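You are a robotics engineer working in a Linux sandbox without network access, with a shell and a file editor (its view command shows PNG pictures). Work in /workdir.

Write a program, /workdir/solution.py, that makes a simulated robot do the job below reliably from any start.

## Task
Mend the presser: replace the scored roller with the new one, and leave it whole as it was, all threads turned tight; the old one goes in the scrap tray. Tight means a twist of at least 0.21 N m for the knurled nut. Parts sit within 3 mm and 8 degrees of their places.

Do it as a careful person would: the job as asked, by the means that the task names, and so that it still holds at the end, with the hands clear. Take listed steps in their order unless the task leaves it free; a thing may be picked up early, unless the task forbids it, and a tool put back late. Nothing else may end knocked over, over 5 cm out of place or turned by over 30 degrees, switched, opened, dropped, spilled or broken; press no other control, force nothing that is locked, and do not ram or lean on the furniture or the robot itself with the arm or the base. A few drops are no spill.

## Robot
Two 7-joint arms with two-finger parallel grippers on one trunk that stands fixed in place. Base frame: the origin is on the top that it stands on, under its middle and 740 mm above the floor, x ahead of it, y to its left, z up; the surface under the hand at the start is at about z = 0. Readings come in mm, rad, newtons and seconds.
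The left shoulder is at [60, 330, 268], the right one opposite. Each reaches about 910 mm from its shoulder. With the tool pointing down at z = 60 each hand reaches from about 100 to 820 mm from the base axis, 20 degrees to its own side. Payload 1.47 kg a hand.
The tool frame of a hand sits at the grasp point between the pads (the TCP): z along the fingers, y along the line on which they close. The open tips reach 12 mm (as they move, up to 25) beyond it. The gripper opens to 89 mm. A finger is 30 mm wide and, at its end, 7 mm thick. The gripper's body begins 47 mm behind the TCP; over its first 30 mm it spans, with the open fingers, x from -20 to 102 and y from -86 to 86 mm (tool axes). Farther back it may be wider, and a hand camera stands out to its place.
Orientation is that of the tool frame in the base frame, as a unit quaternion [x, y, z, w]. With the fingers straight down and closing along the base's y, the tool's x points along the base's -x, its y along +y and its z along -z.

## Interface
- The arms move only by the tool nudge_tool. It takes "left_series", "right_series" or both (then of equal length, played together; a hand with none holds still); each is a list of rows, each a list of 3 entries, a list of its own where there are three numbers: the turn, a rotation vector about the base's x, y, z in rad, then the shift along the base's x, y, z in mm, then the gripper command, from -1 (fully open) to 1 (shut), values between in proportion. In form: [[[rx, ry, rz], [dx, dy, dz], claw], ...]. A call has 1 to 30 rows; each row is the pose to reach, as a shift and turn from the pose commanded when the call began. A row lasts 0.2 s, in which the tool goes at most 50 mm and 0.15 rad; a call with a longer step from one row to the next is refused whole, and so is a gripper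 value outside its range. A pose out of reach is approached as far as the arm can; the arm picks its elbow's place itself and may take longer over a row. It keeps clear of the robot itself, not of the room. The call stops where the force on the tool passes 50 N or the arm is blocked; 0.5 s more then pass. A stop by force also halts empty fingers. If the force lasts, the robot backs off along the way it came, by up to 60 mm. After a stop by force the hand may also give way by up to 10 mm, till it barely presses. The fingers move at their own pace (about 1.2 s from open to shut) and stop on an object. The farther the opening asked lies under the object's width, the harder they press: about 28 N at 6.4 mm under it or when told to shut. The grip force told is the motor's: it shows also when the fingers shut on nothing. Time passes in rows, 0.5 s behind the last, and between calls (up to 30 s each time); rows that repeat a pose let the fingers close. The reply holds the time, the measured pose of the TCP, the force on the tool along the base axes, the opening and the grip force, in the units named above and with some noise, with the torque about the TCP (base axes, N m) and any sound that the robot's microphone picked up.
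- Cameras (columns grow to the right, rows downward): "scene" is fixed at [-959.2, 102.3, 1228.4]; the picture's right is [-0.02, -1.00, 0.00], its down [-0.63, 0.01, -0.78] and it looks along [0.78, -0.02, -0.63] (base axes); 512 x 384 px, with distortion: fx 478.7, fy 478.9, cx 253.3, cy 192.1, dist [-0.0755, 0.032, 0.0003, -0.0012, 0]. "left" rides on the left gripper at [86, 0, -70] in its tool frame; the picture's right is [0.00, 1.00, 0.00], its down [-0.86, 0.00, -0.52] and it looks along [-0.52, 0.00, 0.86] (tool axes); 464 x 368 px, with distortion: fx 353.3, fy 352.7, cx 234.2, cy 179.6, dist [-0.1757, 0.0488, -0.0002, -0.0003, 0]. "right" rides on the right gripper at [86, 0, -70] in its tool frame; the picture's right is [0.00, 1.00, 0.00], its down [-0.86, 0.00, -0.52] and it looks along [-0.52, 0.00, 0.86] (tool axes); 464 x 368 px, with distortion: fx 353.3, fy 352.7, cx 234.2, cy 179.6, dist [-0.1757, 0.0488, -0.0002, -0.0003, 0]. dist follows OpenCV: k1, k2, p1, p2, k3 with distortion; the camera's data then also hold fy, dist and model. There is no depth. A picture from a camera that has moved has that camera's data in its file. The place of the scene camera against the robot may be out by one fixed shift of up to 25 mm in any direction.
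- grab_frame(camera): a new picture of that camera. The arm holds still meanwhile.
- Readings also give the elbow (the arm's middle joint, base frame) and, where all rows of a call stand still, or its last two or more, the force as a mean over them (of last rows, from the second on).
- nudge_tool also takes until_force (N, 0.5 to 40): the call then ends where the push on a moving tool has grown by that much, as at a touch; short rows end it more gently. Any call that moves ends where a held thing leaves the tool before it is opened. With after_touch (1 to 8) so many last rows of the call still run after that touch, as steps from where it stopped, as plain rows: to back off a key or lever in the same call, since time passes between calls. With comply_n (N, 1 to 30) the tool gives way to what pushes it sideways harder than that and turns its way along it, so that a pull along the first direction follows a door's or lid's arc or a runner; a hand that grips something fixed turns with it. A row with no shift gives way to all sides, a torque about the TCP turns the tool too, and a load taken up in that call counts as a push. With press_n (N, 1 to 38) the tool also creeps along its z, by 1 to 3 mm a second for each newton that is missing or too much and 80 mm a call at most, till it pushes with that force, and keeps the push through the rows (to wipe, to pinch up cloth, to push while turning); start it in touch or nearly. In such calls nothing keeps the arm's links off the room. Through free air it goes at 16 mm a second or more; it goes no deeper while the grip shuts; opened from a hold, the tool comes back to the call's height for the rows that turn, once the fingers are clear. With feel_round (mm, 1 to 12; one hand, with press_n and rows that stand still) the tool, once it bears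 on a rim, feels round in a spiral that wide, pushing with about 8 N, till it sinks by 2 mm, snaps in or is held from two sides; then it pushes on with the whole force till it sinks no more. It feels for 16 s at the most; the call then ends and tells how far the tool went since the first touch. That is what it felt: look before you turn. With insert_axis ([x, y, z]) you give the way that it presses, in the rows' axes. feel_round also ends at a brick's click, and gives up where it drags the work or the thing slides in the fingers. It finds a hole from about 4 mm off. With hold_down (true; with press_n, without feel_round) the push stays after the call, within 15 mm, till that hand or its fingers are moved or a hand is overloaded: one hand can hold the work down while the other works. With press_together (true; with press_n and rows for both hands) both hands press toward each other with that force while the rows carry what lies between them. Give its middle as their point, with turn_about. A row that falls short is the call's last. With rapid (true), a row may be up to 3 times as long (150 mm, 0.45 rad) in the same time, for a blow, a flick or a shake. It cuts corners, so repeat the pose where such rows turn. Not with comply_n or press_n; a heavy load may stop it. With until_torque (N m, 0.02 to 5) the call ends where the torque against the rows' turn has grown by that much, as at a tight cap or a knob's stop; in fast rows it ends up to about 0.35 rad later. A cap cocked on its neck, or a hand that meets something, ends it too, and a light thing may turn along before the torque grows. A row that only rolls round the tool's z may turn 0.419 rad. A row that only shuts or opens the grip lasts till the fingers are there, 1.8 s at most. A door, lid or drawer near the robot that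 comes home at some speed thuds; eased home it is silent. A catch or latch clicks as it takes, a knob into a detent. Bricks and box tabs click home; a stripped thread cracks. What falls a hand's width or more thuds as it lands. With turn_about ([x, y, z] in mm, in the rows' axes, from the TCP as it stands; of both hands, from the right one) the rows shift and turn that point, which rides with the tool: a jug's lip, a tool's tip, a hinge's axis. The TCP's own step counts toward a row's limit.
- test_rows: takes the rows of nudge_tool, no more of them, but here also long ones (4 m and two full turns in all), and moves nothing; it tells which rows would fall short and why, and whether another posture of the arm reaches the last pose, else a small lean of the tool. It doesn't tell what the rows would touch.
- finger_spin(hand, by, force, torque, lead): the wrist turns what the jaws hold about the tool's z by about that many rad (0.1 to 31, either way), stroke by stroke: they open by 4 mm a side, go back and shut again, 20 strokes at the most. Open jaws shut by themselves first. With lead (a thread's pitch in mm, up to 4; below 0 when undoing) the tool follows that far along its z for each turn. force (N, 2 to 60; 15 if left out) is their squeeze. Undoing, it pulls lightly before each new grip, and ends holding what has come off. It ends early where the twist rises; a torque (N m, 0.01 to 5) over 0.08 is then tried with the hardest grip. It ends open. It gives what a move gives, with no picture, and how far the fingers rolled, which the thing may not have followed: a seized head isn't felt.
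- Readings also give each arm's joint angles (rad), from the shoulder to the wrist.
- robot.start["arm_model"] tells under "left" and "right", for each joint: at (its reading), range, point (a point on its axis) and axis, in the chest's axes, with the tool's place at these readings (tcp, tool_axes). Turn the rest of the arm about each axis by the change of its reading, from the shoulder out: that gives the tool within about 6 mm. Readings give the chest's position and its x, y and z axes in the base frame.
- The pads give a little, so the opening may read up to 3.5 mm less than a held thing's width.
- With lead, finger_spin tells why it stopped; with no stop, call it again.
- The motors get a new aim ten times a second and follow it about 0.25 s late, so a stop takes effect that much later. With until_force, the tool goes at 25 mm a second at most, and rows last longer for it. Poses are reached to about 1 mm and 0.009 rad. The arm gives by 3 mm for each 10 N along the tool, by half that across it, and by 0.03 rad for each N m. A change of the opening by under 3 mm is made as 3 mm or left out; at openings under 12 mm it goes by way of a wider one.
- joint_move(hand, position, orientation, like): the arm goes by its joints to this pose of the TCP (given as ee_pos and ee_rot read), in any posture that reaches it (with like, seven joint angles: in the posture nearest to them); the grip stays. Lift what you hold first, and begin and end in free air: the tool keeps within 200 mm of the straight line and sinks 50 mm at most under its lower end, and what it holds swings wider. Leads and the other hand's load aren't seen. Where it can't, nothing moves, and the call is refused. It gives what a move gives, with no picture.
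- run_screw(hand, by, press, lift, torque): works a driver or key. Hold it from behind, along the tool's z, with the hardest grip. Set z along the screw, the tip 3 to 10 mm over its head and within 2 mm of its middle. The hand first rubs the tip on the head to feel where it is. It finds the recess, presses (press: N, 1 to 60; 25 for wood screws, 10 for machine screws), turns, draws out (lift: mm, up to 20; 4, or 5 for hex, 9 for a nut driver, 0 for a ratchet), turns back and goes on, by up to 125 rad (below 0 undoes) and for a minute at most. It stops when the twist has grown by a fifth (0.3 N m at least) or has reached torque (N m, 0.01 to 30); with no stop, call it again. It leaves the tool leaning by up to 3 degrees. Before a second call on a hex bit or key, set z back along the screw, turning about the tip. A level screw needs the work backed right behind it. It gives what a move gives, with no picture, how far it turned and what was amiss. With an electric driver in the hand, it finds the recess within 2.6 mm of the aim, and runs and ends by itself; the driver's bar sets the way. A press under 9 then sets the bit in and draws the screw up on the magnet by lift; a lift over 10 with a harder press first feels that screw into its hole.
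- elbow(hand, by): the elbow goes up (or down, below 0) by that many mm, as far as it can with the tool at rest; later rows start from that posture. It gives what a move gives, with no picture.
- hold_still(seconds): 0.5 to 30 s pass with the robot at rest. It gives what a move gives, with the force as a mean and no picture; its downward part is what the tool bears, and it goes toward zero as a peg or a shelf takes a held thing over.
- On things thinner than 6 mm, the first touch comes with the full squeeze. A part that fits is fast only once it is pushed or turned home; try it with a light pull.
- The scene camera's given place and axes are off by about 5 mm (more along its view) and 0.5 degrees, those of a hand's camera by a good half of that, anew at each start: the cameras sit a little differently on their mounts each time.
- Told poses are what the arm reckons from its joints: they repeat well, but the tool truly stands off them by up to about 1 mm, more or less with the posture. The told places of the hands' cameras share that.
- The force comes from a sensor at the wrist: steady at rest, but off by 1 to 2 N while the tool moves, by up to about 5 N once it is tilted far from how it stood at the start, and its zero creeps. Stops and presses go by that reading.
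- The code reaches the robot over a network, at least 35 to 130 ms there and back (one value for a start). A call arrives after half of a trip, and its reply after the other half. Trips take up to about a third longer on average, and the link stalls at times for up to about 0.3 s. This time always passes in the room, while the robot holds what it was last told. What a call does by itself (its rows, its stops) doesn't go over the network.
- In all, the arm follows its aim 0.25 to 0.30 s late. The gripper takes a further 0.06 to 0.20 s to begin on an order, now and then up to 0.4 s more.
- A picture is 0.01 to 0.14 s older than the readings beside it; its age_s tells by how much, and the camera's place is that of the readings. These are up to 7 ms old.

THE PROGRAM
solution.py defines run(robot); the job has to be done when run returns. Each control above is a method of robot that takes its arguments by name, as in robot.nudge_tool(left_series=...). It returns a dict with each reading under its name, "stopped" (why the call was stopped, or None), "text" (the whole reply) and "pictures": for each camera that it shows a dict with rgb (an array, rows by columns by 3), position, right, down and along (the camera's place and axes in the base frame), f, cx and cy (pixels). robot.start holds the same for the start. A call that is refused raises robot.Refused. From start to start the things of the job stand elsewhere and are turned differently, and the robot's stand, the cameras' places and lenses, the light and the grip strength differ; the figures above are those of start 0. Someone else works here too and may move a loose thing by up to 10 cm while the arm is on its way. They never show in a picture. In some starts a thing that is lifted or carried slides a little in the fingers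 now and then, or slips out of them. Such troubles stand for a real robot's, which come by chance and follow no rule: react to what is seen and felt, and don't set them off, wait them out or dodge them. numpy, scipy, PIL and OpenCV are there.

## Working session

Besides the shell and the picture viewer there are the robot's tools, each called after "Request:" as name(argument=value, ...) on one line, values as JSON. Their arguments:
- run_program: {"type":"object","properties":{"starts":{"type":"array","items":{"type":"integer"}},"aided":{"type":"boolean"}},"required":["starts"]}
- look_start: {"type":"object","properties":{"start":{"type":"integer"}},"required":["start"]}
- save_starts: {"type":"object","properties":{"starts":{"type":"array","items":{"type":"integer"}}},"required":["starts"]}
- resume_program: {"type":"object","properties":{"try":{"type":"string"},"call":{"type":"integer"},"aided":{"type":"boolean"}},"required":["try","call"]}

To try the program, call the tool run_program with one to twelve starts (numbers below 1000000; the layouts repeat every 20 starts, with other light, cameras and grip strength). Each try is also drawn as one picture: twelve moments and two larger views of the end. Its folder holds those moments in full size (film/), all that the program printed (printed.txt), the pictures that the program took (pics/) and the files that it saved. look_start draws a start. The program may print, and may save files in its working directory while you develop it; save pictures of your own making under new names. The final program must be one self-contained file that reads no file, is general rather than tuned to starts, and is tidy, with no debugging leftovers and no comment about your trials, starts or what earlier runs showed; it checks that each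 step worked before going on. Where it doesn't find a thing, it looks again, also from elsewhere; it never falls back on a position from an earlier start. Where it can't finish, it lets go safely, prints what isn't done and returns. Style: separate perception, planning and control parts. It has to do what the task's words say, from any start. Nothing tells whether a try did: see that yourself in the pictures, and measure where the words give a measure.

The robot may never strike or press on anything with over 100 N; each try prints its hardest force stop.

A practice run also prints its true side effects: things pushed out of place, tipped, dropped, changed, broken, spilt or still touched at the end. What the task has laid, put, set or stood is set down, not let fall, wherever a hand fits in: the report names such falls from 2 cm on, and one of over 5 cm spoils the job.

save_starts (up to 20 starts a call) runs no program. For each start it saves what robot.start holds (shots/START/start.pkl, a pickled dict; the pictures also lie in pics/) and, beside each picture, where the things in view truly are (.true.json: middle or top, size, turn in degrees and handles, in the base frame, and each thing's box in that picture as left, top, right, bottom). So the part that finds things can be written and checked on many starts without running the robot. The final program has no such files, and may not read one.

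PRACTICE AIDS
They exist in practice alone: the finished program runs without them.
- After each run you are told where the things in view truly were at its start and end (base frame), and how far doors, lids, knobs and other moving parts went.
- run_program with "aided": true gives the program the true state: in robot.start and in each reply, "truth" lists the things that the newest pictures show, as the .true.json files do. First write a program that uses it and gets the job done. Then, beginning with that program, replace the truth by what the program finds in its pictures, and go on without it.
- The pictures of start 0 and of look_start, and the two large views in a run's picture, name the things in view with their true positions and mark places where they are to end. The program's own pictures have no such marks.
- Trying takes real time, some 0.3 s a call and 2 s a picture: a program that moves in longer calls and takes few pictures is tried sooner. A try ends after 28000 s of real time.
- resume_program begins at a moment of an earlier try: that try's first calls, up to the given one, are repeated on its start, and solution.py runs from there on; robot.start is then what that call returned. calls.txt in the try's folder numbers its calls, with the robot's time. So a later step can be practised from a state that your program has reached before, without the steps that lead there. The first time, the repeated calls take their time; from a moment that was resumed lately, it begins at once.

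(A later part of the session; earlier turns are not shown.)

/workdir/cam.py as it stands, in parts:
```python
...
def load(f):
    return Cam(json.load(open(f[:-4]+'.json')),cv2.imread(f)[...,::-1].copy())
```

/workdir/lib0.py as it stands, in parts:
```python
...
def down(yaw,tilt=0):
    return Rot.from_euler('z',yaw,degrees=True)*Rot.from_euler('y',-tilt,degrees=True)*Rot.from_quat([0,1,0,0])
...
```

View /workdir/pics/m.png

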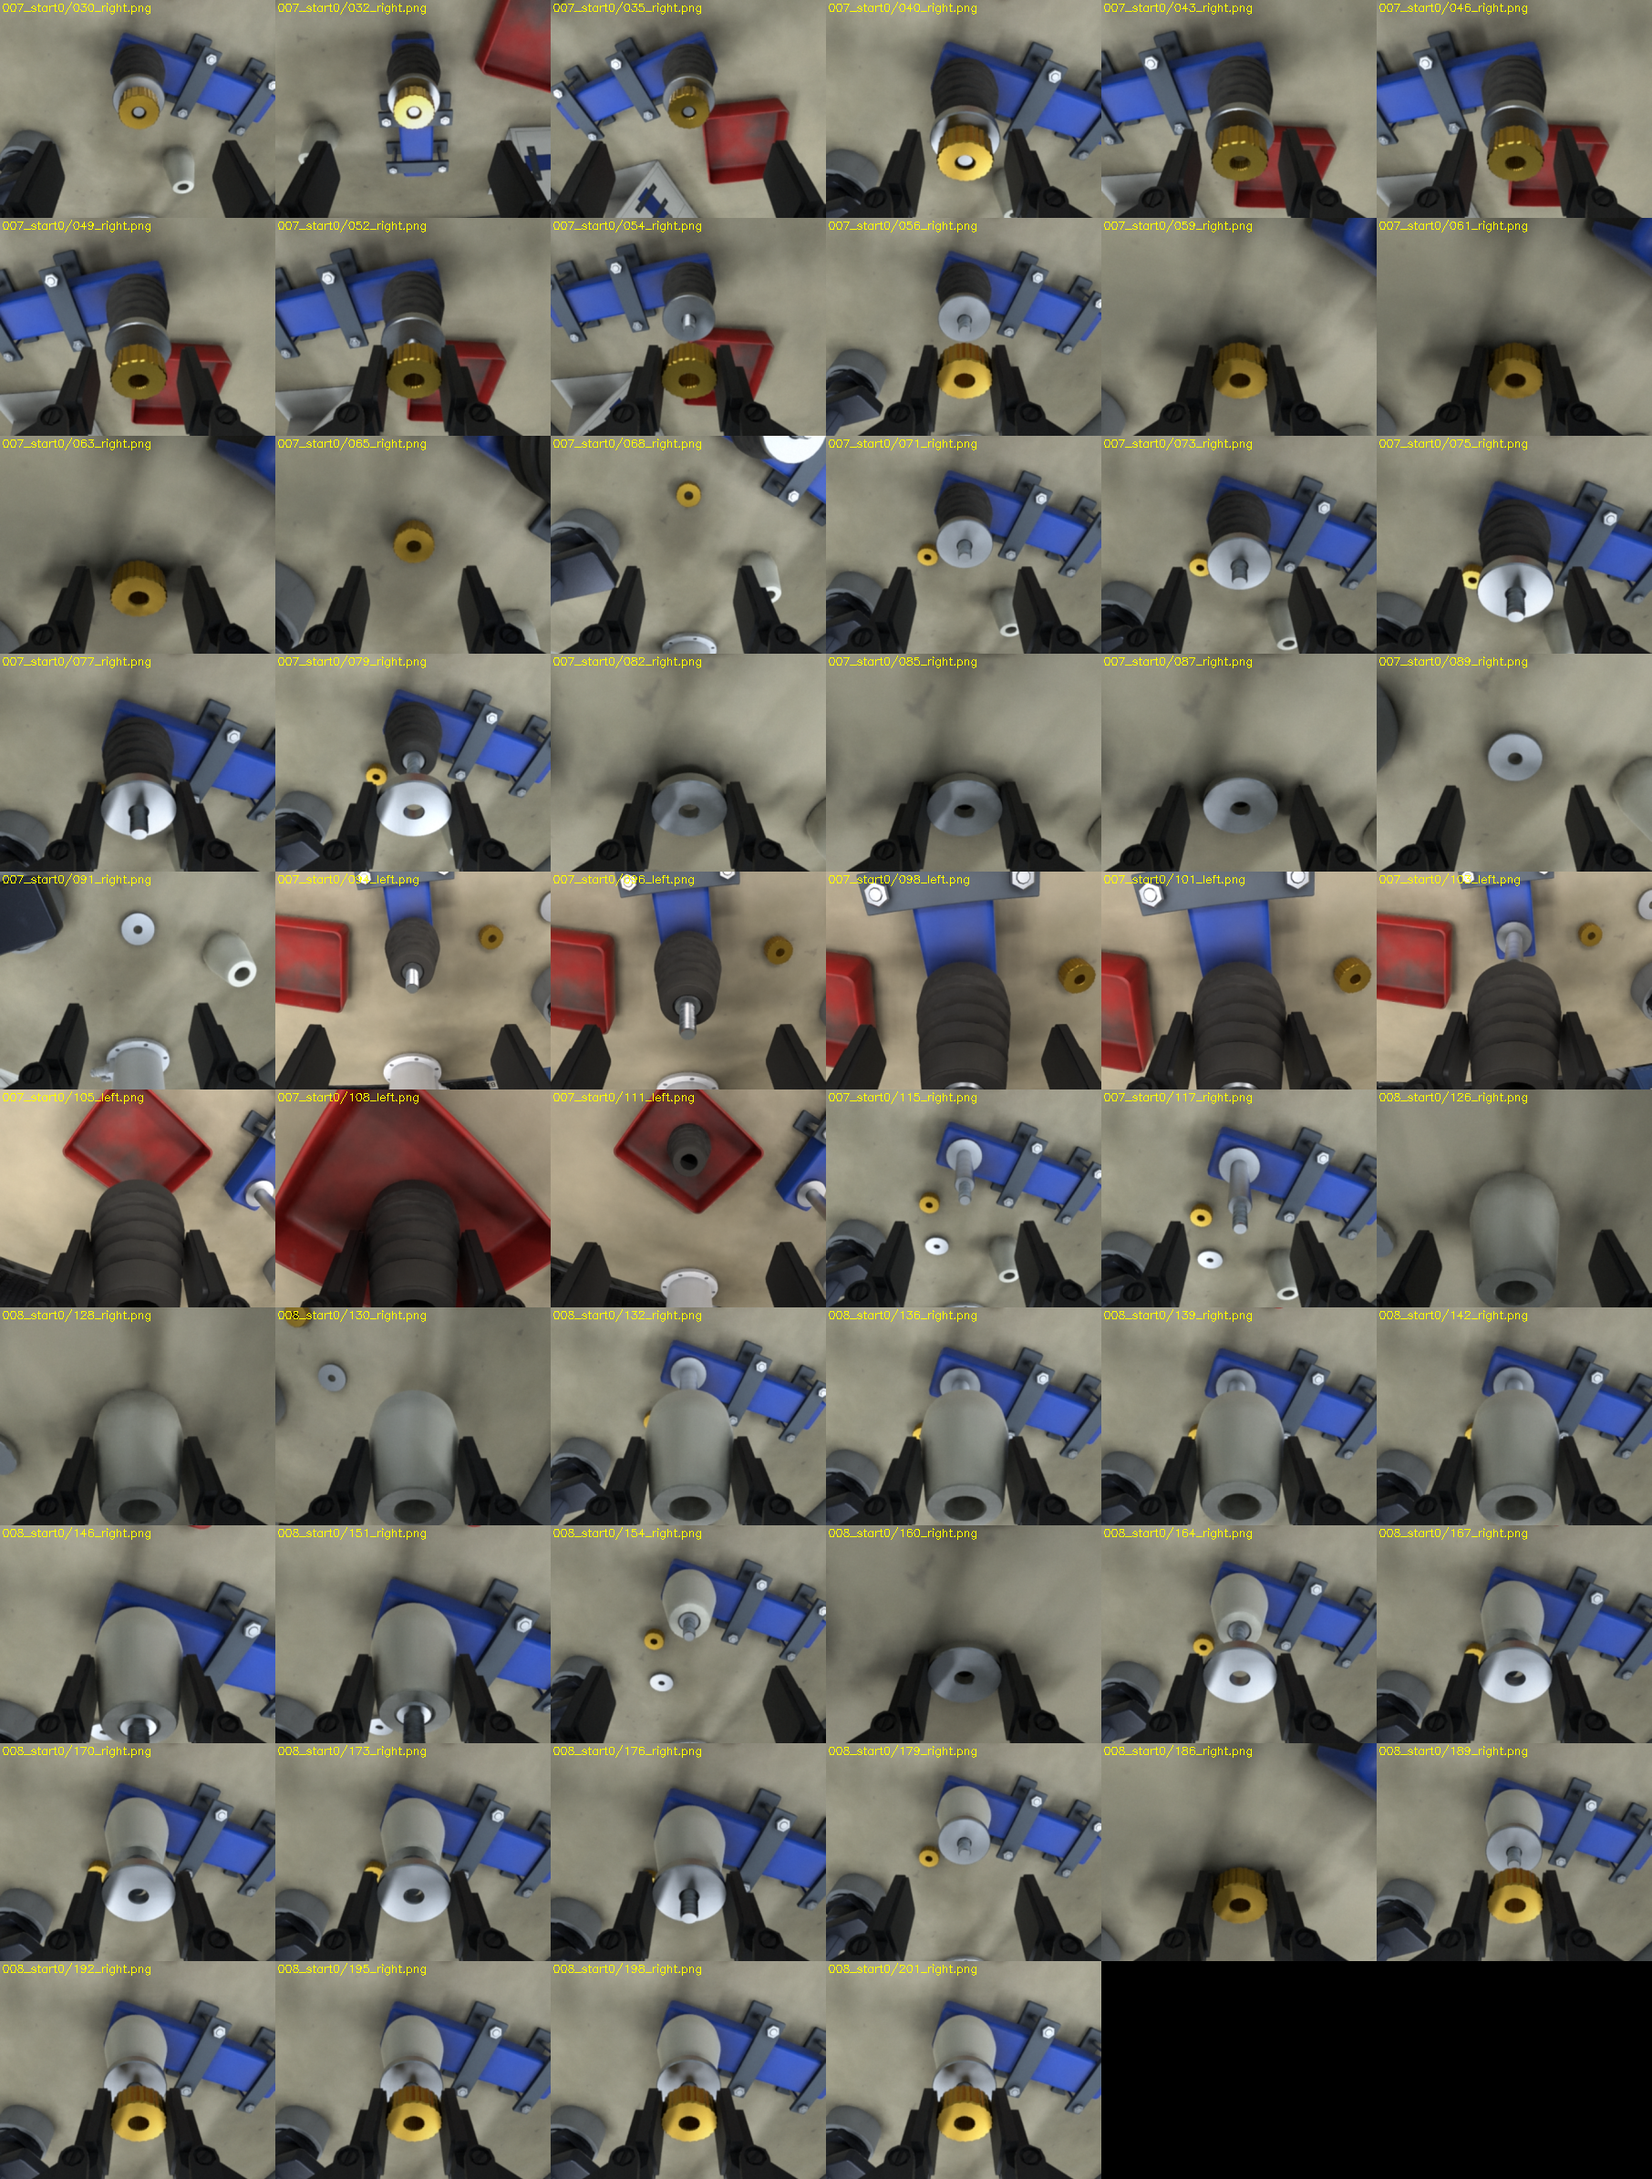

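```bash
mkdir -p /workdir/src && cd /workdir/src && cat > a_head.py <<'E'
"""Mend the presser: take off nut, washer and scored roller, fit the new roller and rebuild.

Lengths are in mm and angles in rad, in the base frame unless stated otherwise. A hand's
"heading" is the way its camera side faces; its "twist" is that heading measured from the
line that runs from the arm's foot to the hand.
"""
from dataclasses import dataclass

import cv2
import numpy as np
from scipy.optimize import least_squares
from scipy.spatial.transform import Rotation


# ======================================================================================
# The things of the job
# ======================================================================================

@dataclass(frozen=True)
class Part:
    """A round part with a bore, as it stands upright."""
    name: str
    height: float
    radius: float       # at its widest
    face: float         # radius of the top face
    bore: float         # radius of the hole
    seat: float         # height of its underside on the presser
    grip: float         # height of the TCP over its underside when it is held
    opening: float      # of the jaws, to pass round it


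NUT = Part("knurled nut", 18, 16, 15.3, 5.75, 135, 28, 54)
WASHER = Part("retaining washer", 8, 22, 22, 5.75, 127, 25.5, 66)
NEW_ROLLER = Part("new roller", 70, 29, 18, 9, 56, 38, 80)
OLD_ROLLER = Part("scored roller", 70, 29, 18, 9, 56, 54, 80)

STUD_TOP = 151.0
THREAD_PITCH = 1.5
TIGHTENING_TORQUE = 0.32            # N m
BEAM_TOP, BEAM_HALF_WIDTH, BEAM_BACK, BEAM_FRONT = 50.0, 25.0, -30.0, 230.0
TRAY_HALF, TRAY_RIM, TRAY_FLOOR = np.array([75.0, 65.0]), 40.0, 4.0

FULL_OPENING = 88.8
PALM = 47.0                         # from the TCP back to the gripper's body
TRAVEL_HEIGHT = 235.0               # of the TCP; a held part then clears the presser
SURVEY_HEIGHT = 420.0
REST_HEIGHT = 450.0
CAMERA_DOWN_LEAN = 0.54             # with this lean of the tool its camera looks straight down


class Trouble(Exception):
    """A step did not go as planned."""


class Lost(Trouble):
    """The held part is no longer between the jaws."""


def wrap(angle):
    return (angle + np.pi) % (2 * np.pi) - np.pi


def unit(angle):
    return np.stack([np.cos(angle), np.sin(angle)], -1)


def distance(a, b):
    return float(np.linalg.norm(np.subtract(a[:2], b[:2])))


def at(spot, z):
    return np.array([spot[0], spot[1], z], float)


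def tool_axes(heading, lean=0.0):
    """Axes (as columns) of a tool that points down, leant about its closing line."""
    c, s = unit(heading)
    level = np.array([[c, s, 0], [s, -c, 0], [0, 0, -1.0]])
    return level @ Rotation.from_rotvec([0, lean, 0]).as_matrix()
E
cat > c_plan.py <<'E'


# ======================================================================================
# Planning
# ======================================================================================

@dataclass
class Block:
    """An upright obstacle: a rectangle with rounded corners, from the table up to top."""
    centre: np.ndarray
    half: tuple
    yaw: float
    rounding: float
    top: float

    def gap(self, points):
        """Distance of each point from the block, below zero inside it."""
        offset = points[..., :2] - self.centre
        local = np.abs(offset @ unit(np.array([self.yaw, self.yaw + np.pi / 2])).T) - self.half
        level = np.linalg.norm(np.maximum(local, 0), axis=-1) + np.minimum(local.max(-1), 0)
        return np.maximum(level - self.rounding, points[..., 2] - self.top)


def post(centre, radius, top):
    return Block(np.array(centre[:2], float), (0, 0), 0.0, radius, top)


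TRUNK = [post((0, 0), 47, 50), Block(np.array([-18.0, 0]), (92, 30), 0.0, 0, 108),
         post((0, 0), 25, 700), post((60, 330), 65, 400), post((60, -330), 65, 400)]


def hand_outline(opening):
    """Points on the underside of fingers, links, body and camera, in the tool frame."""
    half = opening / 2
    layers = [(-15, 15, half, half + 12, 22), (-15, 15, half, half + 28, -12),
              (-20, 20, 0, half + 42, -30), (-20, 102, 0, 45, -PALM), (-42, 115, 0, 50, -77)]
    return np.array([(x, side * y, z) for x0, x1, y0, y1, z in layers for side in (-1, 1)
                     for x in np.linspace(x0, x1, int((x1 - x0) / 15) + 2)
                     for y in np.linspace(y0, y1, int((y1 - y0) / 15) + 2)])


class Scene:
    """What has been seen: where the things are and where the table is bare."""

    def __init__(self):
        self.views = []
        self.axle = self.beam_angle = None
        self.tray = None
        self.loose = {}

    def blocks(self, without=None):
        middle = self.axle + unit(self.beam_angle) * (BEAM_BACK + BEAM_FRONT) / 2
        clamps = self.axle + unit(self.beam_angle) * 140
        found = [Block(middle, ((BEAM_FRONT - BEAM_BACK) / 2, BEAM_HALF_WIDTH), self.beam_angle, 0, BEAM_TOP),
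                 Block(clamps, (75, 58), self.beam_angle, 0, 75),
                 post(self.axle, OLD_ROLLER.radius, NUT.seat + NUT.height),
                 Block(self.tray[0], tuple(TRAY_HALF), self.tray[1], 0, TRAY_RIM)]
        return TRUNK + found + [post(spot, part.radius, part.height)
                                for part, spot in self.loose.items() if part is not without]

    def clearance(self, points, without=None):
        """Least distance of a set of points (last but one axis) from the known things."""
        return np.min([block.gap(points).min(-1) for block in self.blocks(without)], axis=0)

    def seen_free(self, points):
        """Whether a camera has seen bare table through each point."""
        return np.any([view.bare_behind(points) for view in self.views], axis=0)


def stretch_cost(arm, spot):
    """Low where an arm works at ease; close to its foot the elbow swings far out behind."""
    radius = distance(spot, arm.base)
    return 2.0 * max(0, 245 - radius) + 0.02 * abs(radius - 380) + 0.5 * max(0, radius - 620)


def rank_stances(scene, arms, point, part, twists=np.radians(np.arange(-150, 151, 15))):
    """Ways to hold a part with the TCP at point, as (cost, arm, twist), best first."""
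    outline = hand_outline(part.opening)
    stances = []
    for arm in arms:
        hands = np.array([outline @ tool_axes(arm.azimuth(point) + t).T for t in twists]) + point
        gaps = scene.clearance(hands, without=part)
        unseen = 1 - scene.seen_free(hands).mean(-1)
        costs = (np.maximum(0, 25 - gaps) + 8 * np.maximum(0, 4 - gaps) + 15 * unseen
                 + 3 * np.abs(twists) + stretch_cost(arm, point))
        stances += [(cost, arm, twist) for cost, twist in zip(costs, twists)]
    return sorted(stances, key=lambda stance: stance[0])


def rank_parking(scene, arm, part):
    """Bare spots near the presser to lay a part on, as (cost, spot, twist), best first."""
    steps = np.arange(-260, 261, 20.0)
    spots = scene.axle + np.stack(np.meshgrid(steps, steps), -1).reshape(-1, 2)
    patch = np.concatenate([r * unit(np.arange(12) * np.pi / 6) for r in (10, 28, 45)])
    patches = np.insert(spots[:, None] + patch, 2, 0, axis=-1)
    usable = (scene.seen_free(patches).mean(-1) > 0.95) & (scene.clearance(patches, part) > 15)
    places = []
    for spot in spots[usable]:
        if stretch_cost(arm, spot) < 10:
            cost, _, twist = rank_stances(scene, [arm], at(spot, part.grip), part,
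                                          np.radians([-90, -45, 0, 45, 90]))[0]
            crowding = sum(max(0, 130 - distance(spot, other)) for other in scene.loose.values())
            places.append((cost + 0.2 * crowding + 0.06 * distance(spot, scene.axle), spot, twist))
    return sorted(places, key=lambda place: place[0])


class HoleSearch:
    """Keeps the odds of where a bore lies against its pin while tries come down beside it."""

    def __init__(self, play, spread):
        steps = np.arange(-5, 5.1, 0.2)
        self.grid = np.stack(np.meshgrid(steps, steps), -1)
        self.odds = (1 + (self.grid ** 2).sum(-1) / (2 * spread ** 2)) ** -2
        self.play = play

    def missed(self, offset):
        self.odds *= np.where(np.linalg.norm(self.grid - offset, axis=-1) < self.play, 0.15, 1)

    def best(self):
        chance = cv2.GaussianBlur(self.odds, (0, 0), 2.5 * self.play)
        return self.grid[np.unravel_index(chance.argmax(), chance.shape)]
E
cat > d_arm.py <<'E'


# ======================================================================================
# Control: one arm
# ======================================================================================

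class Chain:
    """The joints of one arm, used to name a posture with the elbow straight above the arm."""

    def __init__(self, start, side):
        model, chest = start["arm_model"][side], np.array(start["chest position"])
        self.readings, self.axes = np.array(model["at"]), np.array(model["axis"])
        self.points, self.tcp = np.array(model["point"]) + chest, np.array(model["tcp"]) + chest
        self.tool = np.array(model["tool_axes"]).T

    def forward(self, angles):
        turn, shift = np.eye(3), np.zeros(3)
        for axis, point, angle in zip(self.axes, self.points, angles - self.readings):
            joint = Rotation.from_rotvec(axis * angle).as_matrix()
            shift, turn = shift + turn @ (point - joint @ point), turn @ joint
        return turn @ self.tcp + shift, turn @ self.tool

    def upright_posture(self, point, azimuth, twist):
        axes, sense = tool_axes(azimuth + twist), self.axes[0, 2]

        def error(free):
            tcp, tool = self.forward(np.insert(free, 2, 0))
            return np.r_[(tcp - point) / 300, Rotation.from_matrix(tool @ axes.T).as_rotvec()]

        return np.insert(least_squares(error, [sense * azimuth, -0.3, 2, 0, 1.3, -sense * twist]).x, 2, 0)


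class Arm:
    """Moves one hand, keeping track of the pose that it was last told."""

    def __init__(self, robot, side):
        self.robot, self.side = robot, side
        self.chain = Chain(robot.start, side)
        self.base = self.chain.points[0, :2]
        self.rest_point = at(self.base + [175, 70 * np.sign(self.base[1])], REST_HEIGHT)
        self.mount = np.zeros(6)        # shift and turn of the camera against its told place
        self.axle = None                # where this arm's own readings put the axle
        self.claw, self.held = -1.0, None
        self.adopt(robot.start)

    def read(self, name):
        return self.reply[f"{self.side}_{name}"]

    @property
    def tcp(self):
        return np.array(self.read("ee_pos"), float)

    @property
    def tool(self):
        return Rotation.from_quat(self.read("ee_rot")).as_matrix()

    @property
    def heading(self):
        return np.arctan2(self.axes[0, 1], -self.axes[1, 1])

    @property
    def twist(self):
        return wrap(self.heading - self.azimuth(self.aim))

    def azimuth(self, point):
        return np.arctan2(point[1] - self.base[1], point[0] - self.base[0])

    def adopt(self, reply):
        """Takes the measured pose as the commanded one, as the robot does after a stop."""
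        self.reply = reply
        self.aim, self.axes = self.tcp, self.tool

    def rows(self, poses):
        return {f"{self.side}_series": [
            [Rotation.from_matrix(axes @ self.axes.T).as_rotvec().tolist(), (point - self.aim).tolist(), self.claw]
            for point, axes in poses]}

    def play(self, poses, **options):
        """Runs through the poses; tells whether a guard among the options ended the move."""
        for first in range(0, len(poses), 30):
            batch = poses[first:first + 30]
            self.reply = self.robot.nudge_tool(**self.rows(batch), **options)
            stopped, short = self.reply["stopped"], "out of reach" in self.reply["text"]
            if stopped or short or "press_n" in options:
                self.adopt(self.reply)
            else:
                self.aim, self.axes = batch[-1]
                self.aim = self.aim + 0.25 * (self.tcp - self.aim)
            self.check_hold()
            if stopped and "as was asked" in stopped:
                return True
            if stopped or short:
                raise Trouble(f"the {self.side} arm stopped: {stopped or 'out of reach'}")
        return False

    def check_hold(self):
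        if self.held and self.read("grip_width") < 12:
            part, self.held = self.held, None
            raise Lost(f"the {part.name} left the {self.side} hand")

    def line(self, point, step=35.0, start=None):
        origin, axes = start or (self.aim, self.axes)
        count = max(1, int(np.ceil(np.linalg.norm(point - origin) / step)))
        return [(origin + (point - origin) * k / count, axes) for k in range(1, count + 1)]

    def arc(self, point, twist=0.0, lean=0.0, coarse=1):
        """Poses on a way round the arm's foot, so that the hand never cuts across it."""
        old = np.array([distance(self.aim, self.base), self.azimuth(self.aim), self.aim[2],
                        self.twist, np.arcsin(self.axes[2, 0])])
        new = np.array([distance(point, self.base), self.azimuth(point), point[2], twist, lean])
        out, around, up, twisting, leaning = new - old
        count = int(np.ceil(max(0.1, np.linalg.norm([out, around * max(old[0], new[0]), up]) / 32,
                                np.hypot(around + twisting, leaning) / 0.13) / coarse))
        return [(at(self.base + r * unit(a), z), tool_axes(a + t, l))
                for r, a, z, t, l in np.linspace(old, new, count + 1)[1:]]

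    def slide(self, point, step=35.0, **options):
        return self.play(self.line(point, step), **options)

    def rise(self, z, step=25.0):
        if self.aim[2] < z - 1:
            self.slide(at(self.aim, z), step)

    def lower(self, z, force=5.0, step=4.0):
        """Goes straight down to z; tells whether something was touched on the way."""
        return self.slide(at(self.aim, z), step, until_force=force)

    def swing(self, point, twist=0.0, lean=0.0):
        self.play(self.arc(point, twist, lean))

    def reaches(self, point, twist):
        """Whether the hand gets to point by a swing at travel height and a way straight down."""
        poses = self.arc(at(point, TRAVEL_HEIGHT), twist, coarse=3)
        poses += self.line(point, 50, poses[-1])
        return "every row is in reach" in self.robot.test_rows(**self.rows(poses))["text"]

    def unwind(self, point):
        """Goes to point by the joints, with the elbow upright and the wrist in mid-range."""
        azimuth = self.azimuth(point)
        self.reply = self.robot.joint_move(
            hand=self.side, position=point.tolist(),
            orientation=Rotation.from_matrix(tool_axes(azimuth)).as_quat().tolist(),
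            like=self.chain.upright_posture(point, azimuth, 0.0).tolist())
        if self.reply["stopped"]:
            self.adopt(self.reply)
            self.check_hold()
            raise Trouble(f"the {self.side} arm stopped: {self.reply['stopped']}")
        self.aim, self.axes = point, tool_axes(azimuth)
        self.check_hold()

    def rest(self):
        if np.linalg.norm(self.aim - self.rest_point) > 10:
            self.rise(TRAVEL_HEIGHT + 80)
            self.swing(at(self.base + 260 * unit(self.azimuth(self.aim)), REST_HEIGHT))
            self.swing(self.rest_point)

    def open(self, width):
        self.held, self.claw = None, max(-1.0, 1 - 2 * width / FULL_OPENING)
        self.play([(self.aim, self.axes)])

    def grasp(self, part):
        """Shuts the jaws; tells whether they stopped on something as wide as the part."""
        self.claw = 1.0
        self.play([(self.aim, self.axes)] * 1)
        self.play([(self.aim, self.axes)] * 2)
        if 2 * part.face - 6 < self.read("grip_width") < 2 * part.radius + 4:
            self.held = part
        return self.held is part

    def spin(self, angle, force, **options):
        """Turns the nut stroke by stroke, following its thread; tells why that ended."""
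        self.adopt(self.robot.finger_spin(hand=self.side, by=angle, force=force,
                                          lead=np.sign(angle) * THREAD_PITCH, **options))
        self.held, self.claw = None, 1 - 2 * self.read("grip_width") / FULL_OPENING
        return self.reply["stopped"] or ""

    def look(self):
        reply = self.robot.grab_frame(camera=self.side)
        return View(reply["pictures"][self.side], self.mount)
E
python - <<'E'
import json
print(open('/workdir/runs/007_start0/printed.txt').read()[:3000])
E
grep -h "test_rows" -r /workdir/runs/*/calls.txt | head -3; grep -h "in reach" -r /workdir/runs/*/printed.txt | head -3; cat /workdir/runs/010_start0/pics/006_left.json
```

```text
reset clock: 3.7 | ee_pos: [219.9, 419.5, 449.9] | wrist_force: [0.1, 0.1, 0.2] | ft_torque: [-0.02, 0.01, 0.0] | grip_width: 88.8 | grip_force: 0.1 | joint angles: [-0.496, -0.848, -0.009, 2.051, -0.003, 1.937, 0.014]
reset clock: 7.3 | ee_pos: [329.5, -60.1, 400.3] | wrist_force: [0.1, 0.0, 0.0] | ft_torque: [0.0, 0.02, 0.0] | grip_width: 88.8 | grip_force: 0.0 | joint angles: [0.747, -0.297, 0.03, 1.848, 0.009, 1.59, -0.005]
arc [259.  81. 215.] [259.   81.1 215. ] [0.887, -0.028, 0.23, 2.112, 0.009, 1.058, -0.009]
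[ 0.1 -0.1  0.3] [-0.1 -0.1 -0.3]
[ 0.1 -0.3  0.2] [-0.1  0.2 -0.5]
[ 0.7  0.5 -0.4] [ 0.3 -0.2 -0.2]
[-0.6 -0.3  0. ] [ 0.8  0.1 -0.3]
[-1.2 -0.1 -0.6] [-0.3 -0.1  0.2]
[-0.4 -0.3 -0.2] [0.4 0.2 0.3]
[ 0.2  0.5 -0.1] [ 0.1 -0.4  0.4]
[ 0.7 -0.3  0.2] [-0.6 -0.   0.2]
[ 4.5  0.5 -3.7] [-0.1 -0.1  0.1]
[-4.6 -2.3  1.1] [ 0.1  0.2 -0.4]
[-5.  -1.  -0.8] [ 0.4 -0.3 -0.6]
[2.7 1.1 1.8] [-0.5 -0.3 -0.1]
[-3.3 -0.6  3.9] [-0.1  0.5  0.1]
[ 7.5 -6.3  7.6] [-0.1 -0.2 -0.3]
arc [259.  81. 215.] [258.5  81.1 215.1] [0.817, -0.035, 0.302, 2.117, 0.01, 1.052, 2.398]
arc [259.  81. 215.] [258.7  81.4 214.9] [0.819, -0.03, 0.302, 2.114, 0.005, 1.056, 1.194]
arc [259.  81. 215.] [259.1  81.7 214.8] [0.819, -0.026, 0.3, 2.11, 0.009, 1.059, -0.01]
arc [259.  81. 215.] [259.   80.6 214.1] [0.82, -0.031, 0.297, 2.117, 0.007, 1.054, -1.206]
arc [259.  81. 215.] [259.2  81.2 214.9] [0.826, -0.03, 0.293, 2.112, 0.007, 1.058, -2.405]
arc [259.  81. 215.] [259.6  81.  214.4] [0.768, -0.028, 0.347, 2.112, 0.014, 1.058, -0.01]
grip clock: 43.3 | ee_pos: [259.7, 81.0, 215.4] | wrist_force: [0.0, 0.1, -0.3] | mean force: [-0.03, 0.14, -0.23] | ft_torque: [-0.02, -0.01, 0.01] | grip_width: 49.9 | grip_force: 0.0 | joint angles: [0.768, -0.028, 0.346, 2.108, 0.016, 1.061, -0.012]
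clock: 113.2 | ee_pos: [259.3, 81.1, 166.4] | wrist_force: [0.1, 0.0, -0.4] | mean force: [0.13, -0.01, -0.34] | ft_torque: [0.01, 0.01, 0.01] | grip_width: 48.3 | grip_force: 0.1 | joint angles: [0.569, 0.028, 0.557, 2.203, -0.031, 0.904, -2.578] | fingers rolled: -15.184 | strokes: 6
   truth knurled nut ([259.0, 81.0, 147.0], 14.0, 0) tcp [259.3  81.1 166.4]
clock: 177.1 | ee_pos: [259.4, 80.8, 169.4] | wrist_force: [-0.1, 0.0, -0.1] | mean force: [-0.08, -0.08, -0.06] | ft_torque: [0.01, -0.01, 0.01] | grip_width: 48.3 | grip_force: 0.0 | joint angles: [0.541, 0.017, 0.576, 2.206, -0.003, 0.904, -2.604] | fingers rolled: -12.566 | strokes: 5
   truth knurled nut ([259.0, 81.0, 150.0], 14.0, 0) tcp [259.4  80.8 169.4]
clock: 242.5 | ee_pos: [258.6, 80.6, 172.2] | wrist_force: [0.0, -0.1, -0.2] | mean force: [-0.01, -0.03, -0.41] | ft_torque: [0.02, 0.0, 0.01] | grip_width: 48.3 | grip_force: 0.0 | joint angles: [0.539, 0.019, 0.581, 2.194, -0.009, 0.925, -2.604] | fingers rolled: -12.566 | strokes: 5
   truth knurled nut ([259.0, 81.0, 153.0], 13.0, 0) tcp [258.6  80.6 172.2]
clock: 260.9 | ee_pos: [259.2, 81.1, 177.1] | wrist_force: [-0.1, -0.2, -1.5] | ft_torque: [0.05, -0.02, 0.01
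9 11.8 s test_rows
10 11.9 s test_rows
11 12.0 s test_rows
{'stopped': None, 'text': 'every row is in reach', 'every row is in reach': '', 'truth': [{'name': 'roller', 'centre': [239.0, -132.0, 35.0], 'size': [58.0, 58.0, 70.0], 'yaw': 88.0, 'tilt': 0, 'foot_top_z': [0.0, 70.0]}, {'name': 'retaining washer', 'centre': [259.0, 81.0, 131.0], 'size': [44.0, 44.0, 8.0], 'yaw': -135.0, 'tilt': 0, 'foot_top_z': [127.0, 135.0]}, {'name': 'knurled nut', 'centre': [259.0, 81.0, 144.0], 'size': [32.0, 30.0, 18.0], 'yaw': -135.0, 'tilt': 0, 'foot_top_z': [135.0, 153.0]}, {'name': 'scored roller', 'centre': [259.0, 81.0, 91.0], 'size': [58.0, 58.0, 70.0], 'yaw': -135.0, 'tilt': 0, 'foot_top_z': [56.0, 126.0]}, {'name': 'scrap', 'top': [363.0, 221.0, 4.0], 'size': [144.0, 124.0], 'yaw': -151.0}, {'name': 'scrap tray', 'centre': [363.0, 221.0, 20.0], 'size': [150.0, 130.0, 40.0], 'yaw': -151.0, 'tilt': 0, 'foot_top_z': [0.0, 40.0]}], 'pictures': {}}
{'stopped': None, 'text': 'every row is in reach', 'every row is in reach': '', 'truth': [{'name': 'roller', 'centre': [239.0, -132.0, 35.0], 'size': [58.0, 58.0, 70.0], 'yaw': 88.0, 'tilt': 0, 'foot_top_z': [0.0, 70.0]}, {'name': 'retaining washer', 'centre': [259.0, 81.0, 131.0], 'size': [44.0, 44.0, 8.0], 'yaw': -135.0, 'tilt': 0, 'foot_top_z': [127.0, 135.0]}, {'name': 'knurled nut', 'centre': [259.0, 81.0, 144.0], 'size': [32.0, 30.0, 18.0], 'yaw': -135.0, 'tilt': 0, 'foot_top_z': [135.0, 153.0]}, {'name': 'scored roller', 'centre': [259.0, 81.0, 91.0], 'size': [58.0, 58.0, 70.0], 'yaw': -135.0, 'tilt': 0, 'foot_top_z': [56.0, 126.0]}, {'name': 'scrap', 'top': [363.0, 221.0, 4.0], 'size': [144.0, 124.0], 'yaw': -151.0}, {'name': 'scrap tray', 'centre': [363.0, 221.0, 20.0], 'size': [150.0, 130.0, 40.0], 'yaw': -151.0, 'tilt': 0, 'foot_top_z':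 [0.0, 40.0]}], 'pictures': {}}
{'stopped': None, 'text': 'every row is in reach', 'every row is in reach': '', 'truth': [{'name': 'roller', 'centre': [239.0, -132.0, 35.0], 'size': [58.0, 58.0, 70.0], 'yaw': 88.0, 'tilt': 0, 'foot_top_z': [0.0, 70.0]}, {'name': 'retaining washer', 'centre': [259.0, 81.0, 131.0], 'size': [44.0, 44.0, 8.0], 'yaw': -135.0, 'tilt': 0, 'foot_top_z': [127.0, 135.0]}, {'name': 'knurled nut', 'centre': [259.0, 81.0, 144.0], 'size': [32.0, 30.0, 18.0], 'yaw': -135.0, 'tilt': 0, 'foot_top_z': [135.0, 153.0]}, {'name': 'scored roller', 'centre': [259.0, 81.0, 91.0], 'size': [58.0, 58.0, 70.0], 'yaw': -135.0, 'tilt': 0, 'foot_top_z': [56.0, 126.0]}, {'name': 'scrap', 'top': [363.0, 221.0, 4.0], 'size': [144.0, 124.0], 'yaw': -151.0}, {'name': 'scrap tray', 'centre': [363.0, 221.0, 20.0], 'size': [150.0, 130.0, 40.0], 'yaw': -151.0, 'tilt': 0, 'foot_top_z': [0.0, 40.0]}], 'pictures': {}}cat: /workdir/runs/010_start0/pics/006_left.json: No such file or directory
```

```bash
cd /workdir && ls -la src && ls runs/010_start0 runs/010_start0/pics | head -50; cat runs/010_start0/pics/$(ls runs/010_start0/pics | grep json | tail -1); python - <<'E'
import pickle
S=pickle.load(open('/workdir/runs/010_start0/shots.pkl','rb'))
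d=dict(S[5]); d.pop('rgb'); d.pop('truth'); print(d)
E
```

```text
total 36
drwxr-xr-x 2 agent agent 4096 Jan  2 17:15 .
drwxr-xr-x 7 agent agent 4096 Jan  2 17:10 ..
-rw-r--r-- 1 agent agent 2648 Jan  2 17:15 a_head.py
-rw-r--r-- 1 agent agent 5621 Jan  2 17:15 c_plan.py
-rw-r--r-- 1 agent agent 8061 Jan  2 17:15 d_arm.py
-rw-r--r-- 1 agent agent 4866 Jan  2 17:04 tmp_core.py
runs/010_start0:
calls.txt
film
film.png
pics
printed.txt
shots.pkl
solution.py

runs/010_start0/pics:
000_left.json
000_left.png
000_right.json
000_right.png
000_scene.json
000_scene.png
008_left.json
008_left.png
010_left.json
010_left.png
014_right.json
014_right.png
016_right.json
016_right.png
019_right.json
019_right.png
021_right.json
021_right.png
024_right.json
024_right.png
028_right.json
028_right.png
030_right.json
030_right.png
033_right.json
033_right.png
036_right.json
036_right.png
038_right.json
038_right.png
041_right.json
041_right.png
043_right.json
043_right.png
045_right.json
045_right.png
048_right.json
048_right.png
050_right.json
050_right.png
{"position": [444.4, 191.5, 370.1], "right": [-0.3406, -0.9402, -0.0041], "down": [-0.8054, 0.2896, 0.5171], "along": [-0.4849, 0.1794, -0.8559], "f": 353.3, "cx": 234.2, "cy": 179.6, "fy": 352.7, "dist": [-0.1757, 0.0488, -0.0002, -0.0003, 0], "model": "radial", "age_s": 0.046}{'position': array([296.9, 159.3, 285. ]), 'right': array([ 0.9008, -0.4342,  0.    ]), 'down': array([-0.3718, -0.7713,  0.5165]), 'along': array([-0.2242, -0.4652, -0.8563]), 'f': 353.3, 'cx': 234.2, 'cy': 179.6, 'fy': 352.7, 'dist': array([-0.1757,  0.0488, -0.0002, -0.0003,  0.    ]), 'model': 'radial', 'age_s': 0.038, 'tag': 'nut', 'side': 'right', 'pos': array([258.9,  81.6, 215.1]), 'rot': [0.847, 0.532, 0.0, 0.0], 'w': 88.8, 'q': [-0.159, -0.089, 1.253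, 2.11, 0.096, 1.063, -0.077]}
```

```bash
cd /workdir && cat > t2.py <<'E'
import pickle,numpy as np,cv2
def chroma(rgb):
    l=np.log(cv2.GaussianBlur(rgb.astype(np.float32),(0,0),1.5)+6)
    ab=np.dstack([l[...,0]-l[...,1],l[...,2]-(l[...,0]+l[...,1])/2])
    ok=(l[...,1]>np.log(60))&(ab[...,1]<-0.04)&(ab[...,1]>-0.5)&(abs(ab[...,0])<.25)
    t=np.median(ab[ok],0)
    for _ in range(3):
        ok=(np.linalg.norm(ab-t,axis=-1)<.05)&(l[...,1]>np.log(60)); t=np.median(ab[ok],0)
    return ab-t,t
rows=[]
for s in (0,1,3,5,8,9):
    S=pickle.load(open(f'runs/010_start{s}/shots.pkl','rb'))
    r=[]
    for d in S[:4]+[S[10]]:
        ab,t=chroma(d['rgb']); print(s,np.round(t,2),end=' ')
        r.append(np.clip(np.dstack([128+ab[...,0]*800,128+0*ab[...,0],128+ab[...,1]*800]),0,255).astype(np.uint8))
    print(); rows.append(np.hstack(r))
cv2.imwrite('pics/m.png',cv2.resize(np.vstack(rows),None,fx=.7,fy=.7,interpolation=cv2.INTER_AREA)[...,::-1])
E
python t2.py
```

```text
0 [ 0.07 -0.19] 0 [ 0.07 -0.2 ] 0 [ 0.01 -0.13] 0 [ 0.01 -0.13] 0 [ 0.01 -0.14] 
1 [ 0.01 -0.15] 1 [ 0.01 -0.15] 1 [ 0.01 -0.16] 1 [ 0.01 -0.16] 1 [ 0.01 -0.16] 
3 [ 0.04 -0.24] 3 [ 0.05 -0.25] 3 [ 0.06 -0.26] 3 [ 0.06 -0.26] 3 [ 0.06 -0.26] 
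5 [ 0.05 -0.2 ] 5 [ 0.05 -0.21] 5 [-0.01 -0.13] 5 [-0.01 -0.13] 5 [-0.01 -0.13] 
8 [ 0.04 -0.18] 8 [ 0.04 -0.18] 8 [ 0.03 -0.19] 8 [ 0.03 -0.19] 8 [ 0.03 -0.2 ] 
9 [ 0.08 -0.27] 9 [ 0.08 -0.28] 9 [ 0.11 -0.32] 9 [ 0.11 -0.32] 9 [ 0.11 -0.32] 
```

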